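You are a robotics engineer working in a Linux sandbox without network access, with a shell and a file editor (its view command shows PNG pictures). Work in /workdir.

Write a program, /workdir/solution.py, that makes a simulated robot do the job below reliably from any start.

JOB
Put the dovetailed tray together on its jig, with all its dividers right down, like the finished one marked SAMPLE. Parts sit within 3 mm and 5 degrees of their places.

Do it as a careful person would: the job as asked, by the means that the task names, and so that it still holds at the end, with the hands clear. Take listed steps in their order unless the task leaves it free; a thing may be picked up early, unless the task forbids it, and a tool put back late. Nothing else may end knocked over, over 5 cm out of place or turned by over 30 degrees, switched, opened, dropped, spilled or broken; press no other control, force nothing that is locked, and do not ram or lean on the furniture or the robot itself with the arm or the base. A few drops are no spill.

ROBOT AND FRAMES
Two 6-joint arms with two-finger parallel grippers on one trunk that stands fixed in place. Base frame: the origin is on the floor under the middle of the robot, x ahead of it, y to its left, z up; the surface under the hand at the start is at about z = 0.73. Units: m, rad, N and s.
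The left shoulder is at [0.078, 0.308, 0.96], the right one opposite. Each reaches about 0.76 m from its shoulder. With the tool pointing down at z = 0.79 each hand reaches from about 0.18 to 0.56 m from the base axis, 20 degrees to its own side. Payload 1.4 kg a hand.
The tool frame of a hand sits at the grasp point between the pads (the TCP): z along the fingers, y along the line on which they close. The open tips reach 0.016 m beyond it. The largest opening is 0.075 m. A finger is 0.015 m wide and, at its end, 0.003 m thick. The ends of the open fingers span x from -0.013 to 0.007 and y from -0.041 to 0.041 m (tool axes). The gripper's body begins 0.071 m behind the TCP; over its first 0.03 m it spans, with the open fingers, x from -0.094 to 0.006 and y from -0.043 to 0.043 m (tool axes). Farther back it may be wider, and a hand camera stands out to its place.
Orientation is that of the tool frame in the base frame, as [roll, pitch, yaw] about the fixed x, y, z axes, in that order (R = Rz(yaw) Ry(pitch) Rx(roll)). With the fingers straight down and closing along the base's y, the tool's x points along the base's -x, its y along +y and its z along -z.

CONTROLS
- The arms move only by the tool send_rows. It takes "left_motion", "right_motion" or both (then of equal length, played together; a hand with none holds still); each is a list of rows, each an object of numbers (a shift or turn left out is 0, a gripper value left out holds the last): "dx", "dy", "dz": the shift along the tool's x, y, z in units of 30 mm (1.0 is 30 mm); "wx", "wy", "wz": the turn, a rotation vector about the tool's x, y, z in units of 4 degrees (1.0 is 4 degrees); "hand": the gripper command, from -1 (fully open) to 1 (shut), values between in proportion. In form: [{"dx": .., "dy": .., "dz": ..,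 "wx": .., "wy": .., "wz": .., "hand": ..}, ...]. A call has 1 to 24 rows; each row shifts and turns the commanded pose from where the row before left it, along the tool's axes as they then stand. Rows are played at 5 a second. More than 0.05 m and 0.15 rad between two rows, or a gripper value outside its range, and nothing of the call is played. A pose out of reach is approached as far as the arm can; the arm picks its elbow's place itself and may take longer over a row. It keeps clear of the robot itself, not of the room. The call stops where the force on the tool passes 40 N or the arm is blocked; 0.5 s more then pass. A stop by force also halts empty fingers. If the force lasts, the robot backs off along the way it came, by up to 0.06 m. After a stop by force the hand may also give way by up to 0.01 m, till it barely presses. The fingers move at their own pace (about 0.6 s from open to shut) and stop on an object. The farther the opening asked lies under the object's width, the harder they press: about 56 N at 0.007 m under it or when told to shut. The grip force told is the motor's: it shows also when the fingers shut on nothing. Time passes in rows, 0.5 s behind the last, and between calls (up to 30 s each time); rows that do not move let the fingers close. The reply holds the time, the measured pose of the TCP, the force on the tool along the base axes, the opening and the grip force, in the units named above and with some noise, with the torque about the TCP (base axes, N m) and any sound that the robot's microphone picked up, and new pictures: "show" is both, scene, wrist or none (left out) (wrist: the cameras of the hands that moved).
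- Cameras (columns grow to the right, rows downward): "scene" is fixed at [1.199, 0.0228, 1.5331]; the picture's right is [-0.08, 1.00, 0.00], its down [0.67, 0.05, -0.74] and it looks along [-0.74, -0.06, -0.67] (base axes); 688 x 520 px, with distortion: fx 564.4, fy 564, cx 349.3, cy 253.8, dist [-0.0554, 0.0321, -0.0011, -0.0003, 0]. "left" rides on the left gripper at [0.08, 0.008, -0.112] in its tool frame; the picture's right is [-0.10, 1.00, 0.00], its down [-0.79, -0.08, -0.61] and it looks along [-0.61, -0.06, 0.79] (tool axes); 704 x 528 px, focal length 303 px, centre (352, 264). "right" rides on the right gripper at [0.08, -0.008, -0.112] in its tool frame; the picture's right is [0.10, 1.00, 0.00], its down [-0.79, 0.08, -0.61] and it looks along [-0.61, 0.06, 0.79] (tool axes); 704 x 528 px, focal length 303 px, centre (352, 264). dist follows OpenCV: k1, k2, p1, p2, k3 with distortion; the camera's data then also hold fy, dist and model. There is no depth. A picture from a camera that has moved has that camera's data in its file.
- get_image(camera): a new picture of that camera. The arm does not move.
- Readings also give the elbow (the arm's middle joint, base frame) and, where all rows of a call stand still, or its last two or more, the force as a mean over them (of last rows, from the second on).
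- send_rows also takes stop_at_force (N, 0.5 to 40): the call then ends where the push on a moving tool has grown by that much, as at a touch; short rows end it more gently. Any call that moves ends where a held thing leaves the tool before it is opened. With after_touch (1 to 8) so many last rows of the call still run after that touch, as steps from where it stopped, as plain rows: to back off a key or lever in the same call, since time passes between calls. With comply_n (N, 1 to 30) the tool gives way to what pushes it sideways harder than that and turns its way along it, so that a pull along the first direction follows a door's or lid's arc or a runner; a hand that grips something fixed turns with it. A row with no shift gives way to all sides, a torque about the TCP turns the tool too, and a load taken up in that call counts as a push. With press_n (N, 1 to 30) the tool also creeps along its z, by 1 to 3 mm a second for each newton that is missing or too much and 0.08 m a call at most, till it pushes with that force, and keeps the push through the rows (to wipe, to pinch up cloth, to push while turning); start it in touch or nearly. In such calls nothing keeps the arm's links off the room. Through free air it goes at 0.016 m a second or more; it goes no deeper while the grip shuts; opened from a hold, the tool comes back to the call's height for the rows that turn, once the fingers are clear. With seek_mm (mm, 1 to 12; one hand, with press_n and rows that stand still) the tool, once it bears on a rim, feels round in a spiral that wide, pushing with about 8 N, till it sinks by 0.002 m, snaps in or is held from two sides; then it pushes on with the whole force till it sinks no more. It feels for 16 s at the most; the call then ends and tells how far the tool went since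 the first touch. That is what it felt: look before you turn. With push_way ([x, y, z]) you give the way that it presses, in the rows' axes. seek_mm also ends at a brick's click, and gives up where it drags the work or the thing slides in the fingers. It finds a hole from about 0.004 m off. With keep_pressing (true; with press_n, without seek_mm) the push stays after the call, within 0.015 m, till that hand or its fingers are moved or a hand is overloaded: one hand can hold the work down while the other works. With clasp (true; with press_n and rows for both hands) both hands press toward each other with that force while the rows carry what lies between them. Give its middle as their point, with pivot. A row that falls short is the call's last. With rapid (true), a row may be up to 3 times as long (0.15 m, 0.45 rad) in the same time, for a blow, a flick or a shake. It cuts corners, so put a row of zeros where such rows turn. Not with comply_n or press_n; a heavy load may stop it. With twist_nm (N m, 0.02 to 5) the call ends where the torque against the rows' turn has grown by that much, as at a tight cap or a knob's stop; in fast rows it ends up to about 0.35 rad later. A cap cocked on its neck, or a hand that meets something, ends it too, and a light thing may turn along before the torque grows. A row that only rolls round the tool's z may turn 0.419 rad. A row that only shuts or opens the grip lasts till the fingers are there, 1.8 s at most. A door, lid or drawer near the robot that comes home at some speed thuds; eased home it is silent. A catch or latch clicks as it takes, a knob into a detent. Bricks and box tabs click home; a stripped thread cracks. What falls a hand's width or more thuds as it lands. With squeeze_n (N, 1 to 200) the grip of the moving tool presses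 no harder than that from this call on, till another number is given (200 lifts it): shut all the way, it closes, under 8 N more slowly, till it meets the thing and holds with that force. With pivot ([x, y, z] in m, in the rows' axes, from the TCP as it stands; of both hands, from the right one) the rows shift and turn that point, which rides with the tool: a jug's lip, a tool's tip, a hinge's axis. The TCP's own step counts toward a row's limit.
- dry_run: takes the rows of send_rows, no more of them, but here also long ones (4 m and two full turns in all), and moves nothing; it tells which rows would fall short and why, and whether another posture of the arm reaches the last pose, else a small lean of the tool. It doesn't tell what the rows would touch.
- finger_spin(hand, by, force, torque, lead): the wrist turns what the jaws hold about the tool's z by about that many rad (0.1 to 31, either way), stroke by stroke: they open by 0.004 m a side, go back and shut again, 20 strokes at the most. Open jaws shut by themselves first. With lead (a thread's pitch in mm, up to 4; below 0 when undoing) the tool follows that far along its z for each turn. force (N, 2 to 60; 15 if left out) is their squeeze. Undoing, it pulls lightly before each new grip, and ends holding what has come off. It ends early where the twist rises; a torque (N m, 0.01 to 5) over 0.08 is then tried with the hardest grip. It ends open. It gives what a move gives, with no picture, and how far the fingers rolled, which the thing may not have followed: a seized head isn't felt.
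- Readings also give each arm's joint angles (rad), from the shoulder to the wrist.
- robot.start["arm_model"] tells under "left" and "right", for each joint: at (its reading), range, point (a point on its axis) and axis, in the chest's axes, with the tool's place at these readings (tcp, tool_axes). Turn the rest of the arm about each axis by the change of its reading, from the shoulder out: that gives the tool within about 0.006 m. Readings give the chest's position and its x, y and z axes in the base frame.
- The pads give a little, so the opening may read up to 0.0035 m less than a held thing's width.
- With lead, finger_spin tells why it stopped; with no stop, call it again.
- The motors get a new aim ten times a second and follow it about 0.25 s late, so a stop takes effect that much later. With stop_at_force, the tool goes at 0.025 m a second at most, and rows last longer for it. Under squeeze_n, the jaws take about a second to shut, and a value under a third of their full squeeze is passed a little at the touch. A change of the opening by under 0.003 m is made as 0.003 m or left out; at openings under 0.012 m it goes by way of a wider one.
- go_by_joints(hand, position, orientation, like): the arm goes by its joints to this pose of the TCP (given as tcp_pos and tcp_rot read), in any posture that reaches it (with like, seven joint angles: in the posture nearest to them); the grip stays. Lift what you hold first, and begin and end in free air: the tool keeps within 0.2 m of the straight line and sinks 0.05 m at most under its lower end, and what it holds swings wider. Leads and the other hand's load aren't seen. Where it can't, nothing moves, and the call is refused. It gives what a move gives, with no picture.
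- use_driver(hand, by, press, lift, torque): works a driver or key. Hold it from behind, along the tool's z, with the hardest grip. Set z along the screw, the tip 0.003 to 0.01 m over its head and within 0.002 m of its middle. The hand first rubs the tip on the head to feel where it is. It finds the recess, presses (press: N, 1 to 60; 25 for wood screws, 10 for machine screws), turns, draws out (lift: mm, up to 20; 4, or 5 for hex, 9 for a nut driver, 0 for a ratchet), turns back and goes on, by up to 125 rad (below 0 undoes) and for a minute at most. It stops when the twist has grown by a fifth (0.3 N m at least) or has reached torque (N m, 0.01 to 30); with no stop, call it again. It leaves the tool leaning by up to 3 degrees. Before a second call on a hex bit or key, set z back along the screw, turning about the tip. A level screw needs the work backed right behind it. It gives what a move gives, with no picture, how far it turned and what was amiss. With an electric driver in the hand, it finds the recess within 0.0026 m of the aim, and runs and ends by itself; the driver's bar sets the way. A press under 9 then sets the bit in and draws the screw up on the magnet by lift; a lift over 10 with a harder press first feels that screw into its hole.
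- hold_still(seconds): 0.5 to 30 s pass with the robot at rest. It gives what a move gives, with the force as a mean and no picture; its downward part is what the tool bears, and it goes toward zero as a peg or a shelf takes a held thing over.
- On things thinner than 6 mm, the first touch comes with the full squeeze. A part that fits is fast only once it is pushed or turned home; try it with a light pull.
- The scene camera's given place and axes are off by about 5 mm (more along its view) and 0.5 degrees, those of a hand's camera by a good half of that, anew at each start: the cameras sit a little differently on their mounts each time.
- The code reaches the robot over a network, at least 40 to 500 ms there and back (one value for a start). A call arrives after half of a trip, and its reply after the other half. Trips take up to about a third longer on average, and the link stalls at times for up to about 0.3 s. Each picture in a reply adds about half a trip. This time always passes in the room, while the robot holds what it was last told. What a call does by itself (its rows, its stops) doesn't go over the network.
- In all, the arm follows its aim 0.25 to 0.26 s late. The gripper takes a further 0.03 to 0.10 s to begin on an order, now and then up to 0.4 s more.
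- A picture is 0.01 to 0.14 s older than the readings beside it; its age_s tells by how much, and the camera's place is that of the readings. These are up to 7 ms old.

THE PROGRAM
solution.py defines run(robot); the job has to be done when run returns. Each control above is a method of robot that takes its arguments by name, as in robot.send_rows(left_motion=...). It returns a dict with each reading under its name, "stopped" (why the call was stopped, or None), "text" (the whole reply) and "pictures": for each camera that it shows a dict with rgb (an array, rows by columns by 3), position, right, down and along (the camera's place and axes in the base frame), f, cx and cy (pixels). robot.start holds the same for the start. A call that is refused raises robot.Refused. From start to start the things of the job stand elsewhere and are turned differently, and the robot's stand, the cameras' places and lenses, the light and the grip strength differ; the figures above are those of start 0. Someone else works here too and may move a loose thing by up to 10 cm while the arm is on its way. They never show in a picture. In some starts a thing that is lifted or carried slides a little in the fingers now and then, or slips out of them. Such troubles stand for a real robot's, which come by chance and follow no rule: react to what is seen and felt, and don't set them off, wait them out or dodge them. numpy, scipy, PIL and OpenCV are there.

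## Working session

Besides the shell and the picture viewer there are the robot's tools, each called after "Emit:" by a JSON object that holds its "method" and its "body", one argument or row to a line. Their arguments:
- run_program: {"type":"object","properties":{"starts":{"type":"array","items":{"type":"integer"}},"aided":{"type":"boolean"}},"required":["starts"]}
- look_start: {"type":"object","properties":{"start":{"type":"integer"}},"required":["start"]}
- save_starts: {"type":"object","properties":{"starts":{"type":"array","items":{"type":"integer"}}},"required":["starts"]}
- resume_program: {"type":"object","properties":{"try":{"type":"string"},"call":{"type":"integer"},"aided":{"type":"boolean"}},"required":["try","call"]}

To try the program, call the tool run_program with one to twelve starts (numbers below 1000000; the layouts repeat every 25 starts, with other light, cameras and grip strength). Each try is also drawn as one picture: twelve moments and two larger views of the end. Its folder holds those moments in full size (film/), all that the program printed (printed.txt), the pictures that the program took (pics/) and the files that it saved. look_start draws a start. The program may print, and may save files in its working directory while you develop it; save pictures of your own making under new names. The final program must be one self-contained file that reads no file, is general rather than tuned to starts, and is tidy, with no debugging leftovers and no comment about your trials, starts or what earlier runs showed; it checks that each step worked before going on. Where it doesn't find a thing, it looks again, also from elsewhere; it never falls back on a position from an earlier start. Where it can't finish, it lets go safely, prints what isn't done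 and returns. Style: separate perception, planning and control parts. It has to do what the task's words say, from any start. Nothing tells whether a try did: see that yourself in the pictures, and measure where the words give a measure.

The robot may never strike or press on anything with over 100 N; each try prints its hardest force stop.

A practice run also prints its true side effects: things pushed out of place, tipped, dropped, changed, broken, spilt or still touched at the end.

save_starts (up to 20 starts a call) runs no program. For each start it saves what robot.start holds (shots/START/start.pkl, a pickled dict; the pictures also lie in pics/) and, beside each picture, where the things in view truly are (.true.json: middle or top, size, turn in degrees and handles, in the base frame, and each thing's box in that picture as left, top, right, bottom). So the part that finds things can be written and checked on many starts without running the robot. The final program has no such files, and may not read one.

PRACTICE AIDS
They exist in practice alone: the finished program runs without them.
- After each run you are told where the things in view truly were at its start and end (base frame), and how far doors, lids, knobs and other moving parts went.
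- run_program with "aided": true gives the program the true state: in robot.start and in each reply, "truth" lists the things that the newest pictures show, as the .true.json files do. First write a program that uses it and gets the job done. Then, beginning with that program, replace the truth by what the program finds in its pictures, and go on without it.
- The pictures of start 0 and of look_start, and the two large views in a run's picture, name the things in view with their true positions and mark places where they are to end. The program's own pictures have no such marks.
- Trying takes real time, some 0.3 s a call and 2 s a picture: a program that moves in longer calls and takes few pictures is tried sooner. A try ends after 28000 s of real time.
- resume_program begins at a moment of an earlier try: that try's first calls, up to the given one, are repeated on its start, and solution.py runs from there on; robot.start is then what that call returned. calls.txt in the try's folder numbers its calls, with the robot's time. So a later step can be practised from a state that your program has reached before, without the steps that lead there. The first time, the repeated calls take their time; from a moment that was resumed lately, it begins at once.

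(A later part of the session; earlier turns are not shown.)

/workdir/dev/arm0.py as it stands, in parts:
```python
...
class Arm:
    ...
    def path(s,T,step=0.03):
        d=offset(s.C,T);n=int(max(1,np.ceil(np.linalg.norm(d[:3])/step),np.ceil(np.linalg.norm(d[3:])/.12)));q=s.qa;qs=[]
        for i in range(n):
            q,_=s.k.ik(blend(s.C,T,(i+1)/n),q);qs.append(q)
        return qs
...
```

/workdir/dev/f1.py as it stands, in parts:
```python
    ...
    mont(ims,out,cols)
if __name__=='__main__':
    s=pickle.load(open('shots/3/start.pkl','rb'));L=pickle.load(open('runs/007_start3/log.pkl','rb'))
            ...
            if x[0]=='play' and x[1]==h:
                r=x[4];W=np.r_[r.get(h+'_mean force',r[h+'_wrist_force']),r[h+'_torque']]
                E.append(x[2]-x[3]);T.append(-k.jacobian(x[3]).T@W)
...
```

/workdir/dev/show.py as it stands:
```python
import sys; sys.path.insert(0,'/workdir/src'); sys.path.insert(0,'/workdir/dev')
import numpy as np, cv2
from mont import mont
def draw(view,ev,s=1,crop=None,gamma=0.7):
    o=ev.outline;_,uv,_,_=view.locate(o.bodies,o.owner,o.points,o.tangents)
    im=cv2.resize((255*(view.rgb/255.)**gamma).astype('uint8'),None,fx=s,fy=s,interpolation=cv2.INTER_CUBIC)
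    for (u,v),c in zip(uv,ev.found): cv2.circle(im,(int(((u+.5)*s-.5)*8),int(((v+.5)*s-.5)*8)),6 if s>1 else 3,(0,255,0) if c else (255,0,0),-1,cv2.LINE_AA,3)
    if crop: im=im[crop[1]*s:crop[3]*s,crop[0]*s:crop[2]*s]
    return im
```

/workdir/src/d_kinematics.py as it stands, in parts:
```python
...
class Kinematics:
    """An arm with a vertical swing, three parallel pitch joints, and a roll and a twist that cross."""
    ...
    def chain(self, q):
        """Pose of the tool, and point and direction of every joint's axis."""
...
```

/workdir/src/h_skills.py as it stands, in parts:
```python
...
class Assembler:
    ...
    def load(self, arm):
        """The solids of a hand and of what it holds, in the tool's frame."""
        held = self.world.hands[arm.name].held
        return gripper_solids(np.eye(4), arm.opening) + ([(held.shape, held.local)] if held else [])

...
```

```bash
cd /workdir && cat > dev/f4.py <<'E'
from f1 import *
s,L=pickle.load(open('runs/008_start3/log.pkl','rb'));h='right';k=Kinematics(s,h)
def tau(q,F,M):
    tool,P,A=k.chain(q)
    return np.array([-(A[j]@M+(A[j]@np.cross(P[3]-P[j],F) if j<3 else 0)) for j in range(6)])
if __name__=='__main__':
  print(L[0][3]['text'][-700:])
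  for i,(tag,aim,q,r) in enumerate(L[:64]):
    F=np.array(r[h+'_wrist_force']);M=np.array(r[h+'_torque']);Fm=np.array(r.get(h+'_mean force',F*0))
    print(tag,dev.vec(aim-L[0][1],[1000]*6),dev.vec(q-L[0][1],[1000]*6),dev.vec(Fm,[1]*3),dev.vec(F-Fm,[1]*3),dev.vec(tau(q,Fm,M),[100]*6).replace('.0',''))
E
python dev/f4.py
```

```text
left_torque: [-0.02, 0.0, -0.01]
left_grip_width: 0.075
left_finger_force: 0.0
left_joint angles: [-0.552, 0.108, 0.0, 1.78, 1.257, 1.581, -0.539]
left_elbow: [0.1011, 0.3251, 1.2219]
right_tcp_pos: [0.5514, -0.0315, 0.9116]
right_tcp_rot: [-3.009, 0.652, -1.492]
right_wrist_force: [-7.1, -3.1, -2.7]
right_mean force: [-7.47, -2.77, -2.83]
right_torque: [0.04, -0.07, 0.0]
right_grip_width: 0.075
right_finger_force: 0.1
right_joint angles: [0.401, 0.967, 0.0, 0.733, 1.059, 1.012, -1.091]
right_elbow: [0.278, -0.2071, 1.1101]
right joints allow a turn about the tool's z of: [0.349, -0.873]
chest position: [0.0001, 0.0001, 0.9599]
chest axes: [[1.0, 0.0, 0.0], [0.0, 1.0, 0.0], [0.0, 0.0, 1.0]]
same [0.0 0.0 0.0 0.0 0.0 0.0] [-0.1 0.0 -0.2 -0.2 0.0 0.0] [-7.5 -2.8 -2.8] [0.4 -0.3 0.1] [-18.1 17.2 -40.6 8 0.9 3.9]
same [0.0 0.0 0.0 0.0 0.0 0.0] [-0.1 0.0 -0.2 -0.2 0.0 0.0] [-6.5 -2.3 -2.4] [-0.7 0.3 -0.7] [-21.4 22.2 -28.8 11.8 -2.3 8]
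same [0.0 0.0 0.0 0.0 0.0 0.0] [-0.1 0.0 -0.2 -0.2 0.0 0.0] [-6.7 -2.2 -2.3] [-0.1 0.4 -0.2] [-30.2 26.3 -28.3 10.6 1.5 4.2]
same [0.0 0.0 0.0 0.0 0.0 0.0] [-0.1 0.0 -0.2 -0.2 0.0 0.0] [-7.0 -2.4 -2.5] [-0.2 -0.4 -0.1] [-22.9 24.5 -32.3 9.5 -1.4 3.7]
j0 [1.0 0.0 0.0 0.0 0.0 0.0] [1.2 0.4 -1.6 0.3 -0.7 0.5] [-2.3 -0.8 -1.2] [0.7 -0.3 -0.1] [-8.9 -7 -17.1 6.6 2.8 3.4]
j0 [2.0 0.0 0.0 0.0 0.0 0.0] [1.0 1.4 -3.6 1.6 -0.8 0.3] [5.7 1.8 1.4] [0.3 0.3 -0.1] [29.5 -40.4 17.8 -1.2 -2.6 0.3]
j0 [1.0 0.0 0.0 0.0 0.0 0.0] [1.0 1.4 -3.6 1.6 -0.8 0.3] [7.2 2.1 2.2] [-0.4 -0.4 0.3] [39.7 -33.2 30.5 -3.2 0.6 -1]
j0 [0.0 0.0 0.0 0.0 0.0 0.0] [-0.4 1.7 -1.8 0.6 -0.6 0.6] [2.0 0.7 0.4] [-1.1 -0.4 -0.2] [7.3 -17.7 5.1 0.5 -0.5 2.3]
j0 [-1.0 0.0 0.0 0.0 0.0 0.0] [-1.5 0.2 1.8 -0.3 -0.8 -1.2] [-7.8 -2.2 -2.5] [-0.3 -0.4 -0.3] [-47.3 35.7 -31.4 8.8 2.2 3]
j0 [-2.0 0.0 0.0 0.0 0.0 0.0] [-2.1 0.1 1.8 -0.3 -0.1 -0.7] [-7.8 -2.6 -3.0] [-0.5 1.1 0.3] [-29.6 11.7 -46.3 6.3 -0.8 2.7]
j0 [-1.0 0.0 0.0 0.0 0.0 0.0] [-1.4 0.5 0.4 0.3 -0.8 -1.0] [-3.1 -1.1 -1.3] [-0.1 0.3 -0.1] [-9.6 -3.1 -22.8 1.3 0.1 -0.3]
j0 [0.0 0.0 0.0 0.0 0.0 0.0] [-0.4 2.4 -1.7 1.9 -0.7 0.1] [7.0 2.2 2.0] [0.4 0.7 0.7] [31.3 -40.9 26 -3.2 1.3 0.6]
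j1 [0.0 5.6 0.0 0.0 0.0 0.0] [-1.8 2.0 30.0 -7.2 -0.9 0.3] [0.2 -0.1 -0.8] [-7.9 -3.1 -2.1] [5.3 -38.3 -19.6 -0 -0 -0]
j1 [0.0 11.2 0.0 0.0 0.0 0.0] [-1.1 3.1 27.9 -7.1 -0.8 0.8] [2.4 1.1 0.3] [2.2 0.7 0.6] [-6 -40.6 -9 -12.5 -0.8 -5.4]
j1 [0.0 5.6 0.0 0.0 0.0 0.0] [0.0 2.0 25.7 -8.3 -0.7 0.1] [-6.5 -2.0 -2.7] [0.1 -0.6 0.5] [-34.3 -10.8 -53.7 -0.4 -0.9 0.1]
j1 [0.0 0.0 0.0 0.0 0.0 0.0] [-0.1 2.8 22.8 -7.0 -0.6 0.3] [1.4 0.5 -0.7] [-1.5 0.2 -0.5] [3.8 -60.4 -23.5 -3 -2.2 -1.8]
j1 [0.0 -5.6 0.0 0.0 0.0 0.0] [-0.3 1.9 1.9 -3.0 -0.6 0.5] [1.4 0.5 -0.8] [7.0 2.2 2.3] [7.5 -66.8 -27.9 -3.9 -2.2 -3.2]
j1 [0.0 -11.2 0.0 0.0 0.0 0.0] [0.6 1.1 3.3 -3.3 -0.6 -0.0] [1.6 0.7 -1.1] [-0.4 1.4 -0.7] [-3.2 -77.5 -28.5 2.8 -1.1 1.8]
j1 [0.0 -5.6 0.0 0.0 0.0 0.0] [0.1 1.2 3.3 -3.3 -0.8 -0.2] [3.1 0.8 -0.1] [0.2 -0.1 -0.2] [20.8 -62.3 -12.7 -1.7 -0.6 1.1]
j1 [0.0 0.0 0.0 0.0 0.0 0.0] [-0.0 1.2 4.8 -4.9 -0.6 0.6] [-4.1 -1.7 -2.0] [0.1 0.7 0.1] [-2.6 -8.7 -31.6 7.2 -1.2 3.3]
j2 [0.0 0.0 3.6 0.0 0.0 0.0] [-0.2 1.7 3.4 -3.7 -0.6 0.4] [3.5 1.0 0.8] [2.4 0.4 0.4] [21.7 -31.6 5.9 -3.3 3 -1]
j2 [0.0 0.0 7.2 0.0 0.0 0.0] [-0.7 3.3 21.0 -5.4 -0.9 -0.0] [4.1 1.5 0.4] [-3.5 -0.6 -1.7] [5.9 -62.6 -5.6 -5.8 1 1.1]
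j2 [0.0 0.0 3.6 0.0 0.0 0.0] [0.7 0.5 11.1 -5.5 -0.1 0.2] [-8.0 -3.2 -3.1] [0.5 0.5 0.1] [-11.6 15.6 -46.1 10.4 -0.7 6.6]
j2 [0.0 0.0 0.0 0.0 0.0 0.0] [-0.2 0.8 -6.9 1.7 -0.2 -0.0] [-4.7 -1.7 -1.4] [5.6 2.1 2.1] [-14.5 27.3 -16.5 3.7 -1.4 2.4]
j2 [0.0 0.0 -3.6 0.0 0.0 0.0] [-0.8 0.9 -5.7 1.8 -1.0 -0.2] [4.0 1.3 1.2] [-0.6 0.2 -0.7] [17.6 -21.4 15.3 -2.4 2.7 -0.4]
j2 [0.0 0.0 -7.2 0.0 0.0 0.0] [0.1 -0.6 -2.2 0.2 -0.9 0.1] [-6.1 -2.2 -1.9] [-2.1 -0.3 -0.1] [-18.6 36.2 -20.1 9.3 2.1 6]
j2 [0.0 0.0 -3.6 0.0 0.0 0.0] [-0.6 1.2 -6.0 1.3 -1.0 0.0] [0.5 0.5 0.1] [3.6 1.2 1.1] [-6.3 -9.5 -1.4 -1.1 0.5 -5.3]
j2 [0.0 0.0 0.0 0.0 0.0 0.0] [-0.3 1.9 -7.4 1.7 -1.0 0.2] [5.9 2.0 1.8] [0.7 0.8 0.3] [25.5 -31.4 21.5 -6.2 -2 -3.5]
j3 [0.0 0.0 0.0 2.4 0.0 0.0] [-0.3 1.9 -7.4 1.7 -1.0 0.2] [6.3 1.9 2.0] [0.3 0.4 -0.1] [32.5 -27.3 26.2 -5.5 -4.9 -1.2]
j3 [0.0 0.0 0.0 4.8 0.0 0.0] [-0.6 0.4 -13.9 5.8 -0.6 0.1] [-2.4 -1.0 -0.5] [2.2 1.4 1.1] [-6.2 25.9 -2.3 2 -1.6 4.4]
j3 [0.0 0.0 0.0 2.4 0.0 0.0] [-0.7 -1.4 -15.6 9.1 -0.6 0.1] [-11.9 -4.2 -3.0] [0.0 -0.2 -0.3] [-39.9 98.5 -25.8 8.7 -2.8 4.6]
j3 [0.0 0.0 0.0 0.0 0.0 0.0] [-0.7 -1.4 -15.6 9.1 -0.6 0.1] [-12.2 -4.2 -3.3] [-0.3 0.2 0.7] [-47 91.8 -29.3 12.4 -3.5 8.7]
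j3 [0.0 0.0 0.0 -2.4 0.0 0.0] [-1.2 0.1 -19.0 10.9 -0.6 -0.1] [-0.2 0.1 1.0] [-0.7 -0.9 -1.0] [-9.8 50.2 24.7 -2 -3.9 1.2]
j3 [0.0 0.0 0.0 -4.8 0.0 0.0] [-0.3 -0.3 8.6 -5.6 -0.8 0.0] [2.8 0.7 0.6] [-11.5 -3.4 -3.5] [18.8 -17.9 13.1 6.3 0.3 5.1]
j3 [0.0 0.0 0.0 -2.4 0.0 0.0] [-0.5 1.5 1.5 -3.5 -0.9 0.0] [4.2 1.3 0.7] [0.5 0.9 0.2] [22.4 -52.5 -0.7 -5 1.7 -1.4]
j3 [0.0 0.0 0.0 0.0 0.0 0.0] [-0.8 2.3 0.5 -2.7 -0.4 -0.2] [8.0 2.7 2.1] [0.2 -0.0 0.1] [33.3 -51.6 28.5 -1.6 -4.2 -1.2]
j4 [0.0 0.0 0.0 0.0 2.0 0.0] [-0.8 2.3 0.5 -2.7 -0.4 -0.2] [8.8 2.8 2.3] [-1.3 -0.1 -0.0] [40.6 -55.9 30.4 -2.8 1.5 -1]
j4 [0.0 0.0 0.0 0.0 4.0 0.0] [-1.5 1.3 3.2 -3.4 -0.7 -1.1] [1.6 0.7 0.1] [-0.1 -0.5 0.7] [-1.7 -23.8 -0 1.7 1.3 0.4]
j4 [0.0 0.0 0.0 0.0 2.0 0.0] [-0.8 1.3 3.8 -4.7 -0.6 0.4] [-1.2 -0.3 -0.7] [0.8 -0.1 0.5] [-11.6 -6.9 -9.8 4.1 0.5 4.7]
j4 [0.0 0.0 0.0 0.0 0.0 0.0] [-0.6 0.8 4.5 -4.7 -0.5 0.4] [-3.7 -1.0 -1.5] [-0.2 -1.1 -0.3] [-24.1 -2.8 -25.8 2.8 -1.8 0.3]
j4 [0.0 0.0 0.0 0.0 -2.0 0.0] [-0.6 0.8 4.5 -4.7 -0.5 0.4] [-4.0 -1.4 -2.0] [-0.2 0.4 1.2] [-18 -16.2 -34.9 4.6 6.4 3]
j4 [0.0 0.0 0.0 0.0 -4.0 0.0] [-0.6 0.8 4.5 -4.7 -0.5 0.4] [-3.9 -1.5 -1.8] [1.5 -0.2 0.6] [-5 -8.3 -32.6 0.8 1.3 -1]
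j4 [0.0 0.0 0.0 0.0 -2.0 0.0] [-0.6 0.8 4.5 -4.7 -0.5 0.4] [-3.7 -1.4 -1.7] [-0.5 -0.0 -0.2] [-7.8 -5.3 -27.9 3.5 0.2 0.9]
j4 [0.0 0.0 0.0 0.0 0.0 0.0] [-0.4 1.3 3.2 -3.5 -0.8 -0.5] [-0.6 0.0 -0.6] [1.2 -0.6 0.4] [-10.9 -17.6 -12.2 1.7 1.3 0.4]
j5 [0.0 0.0 0.0 0.0 0.0 1.8] [-0.4 1.3 3.2 -3.5 -0.8 -0.5] [0.6 0.3 -0.4] [-0.9 -0.4 0.2] [-5.8 -32 -12.3 0.1 -1 3.1]
j5 [0.0 0.0 0.0 0.0 0.0 3.6] [-0.4 1.3 3.2 -3.5 -0.8 -0.5] [-0.1 0.2 -0.1] [1.2 -0.4 -0.7] [-8.5 -6.1 -3.7 -1.3 -1.6 -2.9]
j5 [0.0 0.0 0.0 0.0 0.0 1.8] [-0.4 1.3 3.2 -3.5 -0.8 -0.5] [0.3 0.1 -0.2] [-1.8 -0.0 -1.1] [0.1 -7.7 1.1 6.7 0 2.6]
j5 [0.0 0.0 0.0 0.0 0.0 0.0] [-0.4 1.3 3.2 -3.5 -0.8 -0.5] [0.3 0.1 0.1] [0.5 0.3 0.1] [2.6 -0.1 1.7 -0.8 -1.7 0.2]
j5 [0.0 0.0 0.0 0.0 0.0 -1.8] [-0.9 0.4 5.2 -4.9 -0.5 0.3] [-2.7 -0.7 -1.4] [-2.3 0.2 -0.8] [-20.4 -6.3 -18.3 8.7 -1.7 7]
j5 [0.0 0.0 0.0 0.0 0.0 -3.6] [-0.6 1.2 3.8 -4.5 -0.6 0.5] [-3.2 -0.9 -1.3] [0.4 -0.8 -0.0] [-25.7 0.3 -21.1 2.5 4.5 3.4]
j5 [0.0 0.0 0.0 0.0 0.0 -1.8] [0.7 0.1 5.3 -4.6 -0.5 0.1] [-5.0 -1.8 -1.6] [-2.3 -0.6 -1.3] [-16.8 28.5 -15.6 11.2 1.4 7.3]
j5 [0.0 0.0 0.0 0.0 0.0 0.0] [-0.1 -0.3 4.6 -5.5 -0.7 0.4] [-9.4 -3.0 -3.1] [-0.8 -0.1 -0.5] [-48.9 35.6 -44.4 7.6 0.8 5.6]
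rand [0.5 -5.2 -6.6 -4.6 2.5 3.0] [1.2 -1.4 -16.1 -1.8 -0.7 0.2] [-8.8 -3.6 -2.9] [0.5 -0.9 0.7] [-12.6 42.7 -36.8 5.9 6.9 3.4]
back [0.0 0.0 0.0 0.0 0.0 0.0] [0.7 0.4 -13.8 -0.2 -0.5 0.4] [2.5 1.1 1.8] [0.5 0.2 -0.4] [-1.4 33.4 37.3 2.2 -0.3 0.4]
rand [0.4 5.1 0.6 4.2 2.5 -3.6] [0.5 3.3 12.3 0.2 0.3 0.5] [7.4 2.4 2.5] [-0.5 -0.4 -0.9] [36.7 -32.1 30.3 -12.6 -0.1 -9.4]
rand [1.4 -10.4 3.3 -3.1 2.9 0.3] [0.1 2.6 10.5 -1.8 -0.3 0.5] [10.3 3.2 1.5] [0.7 0.4 -0.2] [54.2 -123.6 4 -7.4 1.8 -7.2]
rand [-0.8 -1.7 -6.8 -3.6 1.4 1.1] [-0.5 0.9 15.6 -4.8 -1.0 0.1] [-4.9 -1.6 -2.9] [-0.9 -0.7 -0.3] [-18.8 -45.2 -59.2 1.2 2.2 -1]
back [0.0 0.0 0.0 0.0 0.0 0.0] [-0.7 2.4 12.4 -2.8 -0.9 -0.0] [2.9 1.1 0.5] [1.1 -0.2 -0.9] [10.4 -38.6 -2 -5.8 -2.6 -6.8]
rand [0.5 -2.6 7.2 4.6 1.5 1.1] [-0.7 1.6 10.6 1.9 -0.8 0.1] [-1.1 -0.7 -1.2] [-1.6 -1.0 -0.7] [9.9 -25.5 -20 6.3 -0.1 4.3]
rand [0.8 -2.5 -5.3 2.1 0.2 -1.4] [0.7 1.9 9.3 2.3 -0.4 0.1] [4.0 1.6 0.7] [-1.0 -1.4 -1.1] [6.5 -51.4 -1 -6.4 2.9 -3.5]
rand [-0.1 8.7 6.3 -1.4 0.6 -1.3] [-0.2 2.0 11.7 -0.3 -0.6 0.5] [-2.1 -0.5 -0.1] [-1.2 -0.6 -1.1] [-19 30.9 1.7 -0.8 -1.7 0.1]
back [0.0 0.0 0.0 0.0 0.0 0.0] [-0.3 -0.2 -12.3 3.4 -0.3 0.6] [-5.5 -2.1 -1.4] [5.5 2.0 1.5] [-10.5 40.3 -17.5 -0.8 -1.3 1]
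rand [0.4 -3.6 -1.6 3.7 -2.2 0.9] [1.3 1.1 -14.8 5.5 -1.1 0.3] [5.7 1.3 2.3] [-0.5 0.6 0.5] [45.4 4.7 39.7 -0.7 4.4 0.9]
rand [-1.7 7.5 4.1 -2.5 3.0 -3.2] [-0.3 1.3 -5.5 3.7 -1.3 0.3] [-0.4 -0.3 1.2] [-2.9 -0.3 -1.2] [3.3 63.4 29 -3.3 3.1 -1]
```

```bash
cd /workdir && python - <<'E'
import sys; sys.path.insert(0,'dev')
from f4 import *
n=len(L)//2
b=L[n][1]
for i,(tag,aim,q,r) in enumerate(L[n:n+64]):
    if 36<i<52: continue
    F=np.array(r[h+'_wrist_force']);M=np.array(r[h+'_torque']);Fm=np.array(r.get(h+'_mean force',F*0))
    print(tag,f"{r['clock']-L[n+i-1][3]['clock']:.1f}",dev.vec(aim-b,[1000]*6),dev.vec(q-b,[1000]*6),dev.vec(F-Fm,[1]*3),dev.mr(tau(q,Fm,M)/10))
E
sed -n 30,36p runs/008_start3/calls.txt | cut -c1-400
```

```text
same 16.7 [0.0 0.0 0.0 0.0 0.0 0.0] [0.3 0.5 0.7 -1.5 -0.0 0.2] [-1.1 -1.0 0.7] [-2 -30 32 -3 -4 -0]
same 1.3 [0.0 0.0 0.0 0.0 0.0 0.0] [0.3 0.5 0.7 -1.5 -0.0 0.2] [0.2 0.9 -0.9] [14 -12 41 -2 0 2]
same 1.4 [0.0 0.0 0.0 0.0 0.0 0.0] [0.3 0.5 0.7 -1.5 -0.0 0.2] [-0.2 0.1 0.1] [-6 -24 35 -2 1 -2]
same 1.3 [0.0 0.0 0.0 0.0 0.0 0.0] [0.3 0.5 0.7 -1.5 -0.0 0.2] [-0.8 1.1 1.0] [8 -21 34 -1 0 -0]
j0 1.3 [1.0 0.0 0.0 0.0 0.0 0.0] [0.3 0.5 0.7 -1.5 -0.0 0.2] [-0.8 0.8 0.4] [16 -17 35 -6 1 2]
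j0 1.3 [2.0 0.0 0.0 0.0 0.0 0.0] [0.3 0.5 0.7 -1.5 -0.0 0.2] [-0.2 0.0 0.6] [3 -31 29 -2 -1 -1]
j0 1.4 [1.0 0.0 0.0 0.0 0.0 0.0] [-0.0 0.6 0.6 -1.5 0.0 -0.0] [0.2 0.5 0.2] [-5 0 2 -0 2 -1]
j0 1.3 [0.0 0.0 0.0 0.0 0.0 0.0] [-0.2 0.5 0.7 -1.5 0.0 -0.1] [1.0 -0.6 0.3] [-20 4 -11 1 -5 2]
j0 1.3 [-1.0 0.0 0.0 0.0 0.0 0.0] [-0.2 0.5 0.7 -1.5 0.0 -0.1] [-0.2 0.7 0.3] [2 -12 -12 2 -1 -2]
j0 1.4 [-2.0 0.0 0.0 0.0 0.0 0.0] [-1.7 0.8 0.5 -1.8 -0.3 -0.4] [0.3 -0.1 -0.0] [0 5 -24 -2 -3 -6]
j0 1.3 [-1.0 0.0 0.0 0.0 0.0 0.0] [-1.0 0.7 0.4 -1.6 -0.0 -0.5] [0.2 -0.2 -0.4] [-3 -2 -11 2 -1 -2]
j0 1.3 [0.0 0.0 0.0 0.0 0.0 0.0] [0.1 0.7 1.0 -1.5 0.0 0.0] [0.7 -0.2 -0.5] [2 2 -12 3 -1 -4]
j1 1.3 [0.0 5.6 0.0 0.0 0.0 0.0] [-0.5 0.8 1.1 -1.6 -0.9 -0.3] [-1.0 -1.5 -1.2] [1 37 6 3 -2 2]
j1 1.4 [0.0 11.2 0.0 0.0 0.0 0.0] [-0.7 1.0 1.4 -2.2 -0.9 -0.4] [0.1 -0.6 -0.7] [-10 41 12 -1 -3 -0]
j1 1.3 [0.0 5.6 0.0 0.0 0.0 0.0] [-0.7 0.9 1.0 -1.6 -0.9 -0.4] [0.2 0.0 -0.2] [-8 42 -6 -2 4 -2]
j1 1.3 [0.0 0.0 0.0 0.0 0.0 0.0] [-0.1 0.4 0.8 -1.4 0.0 -0.1] [-0.1 -0.4 -0.1] [2 -26 10 -2 2 -0]
j1 1.3 [0.0 -5.6 0.0 0.0 0.0 0.0] [-0.3 0.4 0.9 -1.3 0.1 -0.2] [-1.4 0.2 0.0] [6 -18 -35 8 3 4]
j1 1.3 [0.0 -11.2 0.0 0.0 0.0 0.0] [1.3 -0.1 0.6 -1.4 0.3 -0.5] [0.4 0.2 0.3] [22 -67 -2 1 1 2]
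j1 1.4 [0.0 -5.6 0.0 0.0 0.0 0.0] [1.1 0.1 0.7 -1.5 0.3 -0.6] [0.3 0.5 -0.3] [-2 -50 23 -4 2 -3]
j1 1.3 [0.0 0.0 0.0 0.0 0.0 0.0] [-0.3 0.4 0.9 -1.3 0.1 -0.2] [1.0 0.5 0.1] [4 -28 18 -2 -1 1]
j2 1.3 [0.0 0.0 3.6 0.0 0.0 0.0] [1.0 0.5 1.1 -1.3 0.2 -0.6] [0.3 0.4 -0.4] [8 -33 62 -4 2 -2]
j2 1.3 [0.0 0.0 7.2 0.0 0.0 0.0] [-0.2 0.5 4.2 -2.2 -0.8 -0.1] [-0.4 0.6 0.1] [8 -32 33 1 -1 -1]
j2 1.3 [0.0 0.0 3.6 0.0 0.0 0.0] [-0.3 0.7 6.8 -1.6 -0.4 -0.5] [-0.8 0.7 1.0] [5 -56 40 -3 1 1]
j2 1.4 [0.0 0.0 0.0 0.0 0.0 0.0] [-0.1 0.6 7.4 -1.9 -0.4 -0.4] [-2.3 -0.1 0.2] [17 -12 -30 1 -3 -1]
j2 1.3 [0.0 0.0 -3.6 0.0 0.0 0.0] [1.1 0.5 7.4 -2.0 0.8 -0.4] [-0.4 0.2 0.9] [3 -17 -44 0 -1 4]
j2 1.3 [0.0 0.0 -7.2 0.0 0.0 0.0] [0.9 0.4 7.3 -2.0 0.8 -0.5] [-0.0 -0.0 0.3] [7 2 -79 7 -2 -2]
j2 1.4 [0.0 0.0 -3.6 0.0 0.0 0.0] [1.2 0.6 6.8 -1.6 0.8 -0.3] [1.1 0.7 0.8] [-8 -18 -68 1 -0 0]
j2 1.3 [0.0 0.0 0.0 0.0 0.0 0.0] [1.8 0.7 6.5 -1.8 0.7 0.0] [0.8 0.0 0.3] [-6 -25 -6 -1 3 1]
j3 1.3 [0.0 0.0 0.0 2.4 0.0 0.0] [0.5 0.5 7.1 -2.3 -0.4 -0.6] [-1.5 0.3 0.2] [3 -3 -33 3 -1 1]
j3 1.4 [0.0 0.0 0.0 4.8 0.0 0.0] [0.2 0.6 6.6 -1.9 -0.3 0.2] [0.1 -0.5 -0.4] [-0 -9 -21 2 -3 1]
j3 1.3 [0.0 0.0 0.0 2.4 0.0 0.0] [1.3 0.6 7.2 -2.4 -0.1 -0.3] [-0.5 0.1 -0.8] [7 21 -47 5 4 5]
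j3 1.4 [0.0 0.0 0.0 0.0 0.0 0.0] [-0.3 0.6 7.2 -2.4 -0.2 -0.0] [-0.4 -0.0 -0.2] [-2 33 -68 6 -1 -0]
j3 1.3 [0.0 0.0 0.0 -2.4 0.0 0.0] [0.8 0.8 6.9 -2.0 0.3 -0.3] [0.8 0.0 0.2] [-11 8 -11 -1 3 2]
j3 1.3 [0.0 0.0 0.0 -4.8 0.0 0.0] [-0.2 0.8 7.0 -2.0 0.5 0.1] [-0.2 0.7 0.0] [-2 15 -37 -2 4 -3]
j3 1.3 [0.0 0.0 0.0 -2.4 0.0 0.0] [0.7 0.7 6.9 -2.0 0.4 -0.4] [-0.1 -0.3 0.6] [-11 17 -12 -1 3 -1]
j3 1.4 [0.0 0.0 0.0 0.0 0.0 0.0] [-0.0 0.7 6.9 -2.0 0.5 0.2] [-0.2 -0.8 0.3] [-13 -3 -1 -2 4 0]
j4 1.3 [0.0 0.0 0.0 0.0 2.0 0.0] [-0.0 0.7 6.9 -2.0 0.5 0.2] [0.5 0.3 -0.2] [-4 -10 -11 -2 -1 0]
rand 1.3 [1.4 -5.7 -5.2 1.6 1.7 -2.4] [2.3 0.3 2.3 -0.1 1.2 0.2] [2.6 1.3 0.6] [16 -34 -53 -0 4 5]
back 1.3 [0.0 0.0 0.0 0.0 0.0 0.0] [0.8 0.6 2.5 -0.2 0.0 -0.6] [0.3 0.4 -0.5] [16 6 -3 3 -2 -0]
rand 1.3 [-0.4 9.2 0.9 0.8 -2.4 0.2] [-0.6 1.2 2.6 -0.3 -0.9 -0.2] [-1.1 -0.3 -0.8] [6 35 -5 -2 -0 1]
rand 1.4 [0.1 -9.2 6.9 0.7 -3.9 2.0] [1.5 0.3 2.5 0.4 0.1 -0.2] [-0.2 0.1 -0.2] [26 -23 -20 8 2 2]
rand 1.3 [1.9 2.0 -2.6 -3.0 1.4 -2.2] [1.8 0.5 2.4 -0.2 0.2 -0.1] [1.6 0.2 -0.4] [2 -23 6 -2 -3 3]
back 1.3 [0.0 0.0 0.0 0.0 0.0 0.0] [-0.6 0.9 2.0 -0.6 0.3 -0.3] [-0.2 -0.2 -0.6] [9 2 23 -2 -2 -3]
rand 1.3 [0.3 2.3 6.7 -4.1 -0.0 1.8] [1.2 0.8 9.2 -2.3 0.5 -0.2] [-0.3 -0.0 -0.9] [8 -47 49 -7 -0 -2]
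rand 1.3 [-1.3 -2.5 -6.3 2.2 -3.3 -0.8] [-0.7 0.8 7.5 -1.8 -1.5 -0.2] [0.0 -0.6 -0.6] [-11 -14 -68 6 -3 1]
rand 1.3 [1.5 -0.6 5.9 2.6 3.3 -2.7] [1.2 1.0 7.5 -1.6 0.5 -0.2] [0.3 -0.5 -0.1] [5 -12 19 2 -2 3]
back 1.3 [0.0 0.0 0.0 0.0 0.0 0.0] [1.5 1.2 7.5 -1.8 0.5 -0.0] [0.6 1.1 -0.4] [-5 0 -31 -4 0 1]
rand 1.4 [-1.7 -9.6 5.3 1.3 -0.0 -2.4] [1.0 1.0 6.8 -0.6 0.6 -0.3] [-0.5 -0.9 0.2] [-1 -40 -7 3 1 -1]
rand 1.3 [0.7 -4.1 3.0 -0.4 0.1 2.1] [1.6 1.1 7.4 -1.7 0.4 0.1] [0.3 -0.3 0.6] [3 -36 -9 -5 2 1]
30 35.9 s send_rows
31 37.2 s send_rows
32 38.5 s send_rows
33 39.9 s send_rows
34 41.2 s send_rows
35 42.5 s send_rows
36 43.8 s send_rows
```

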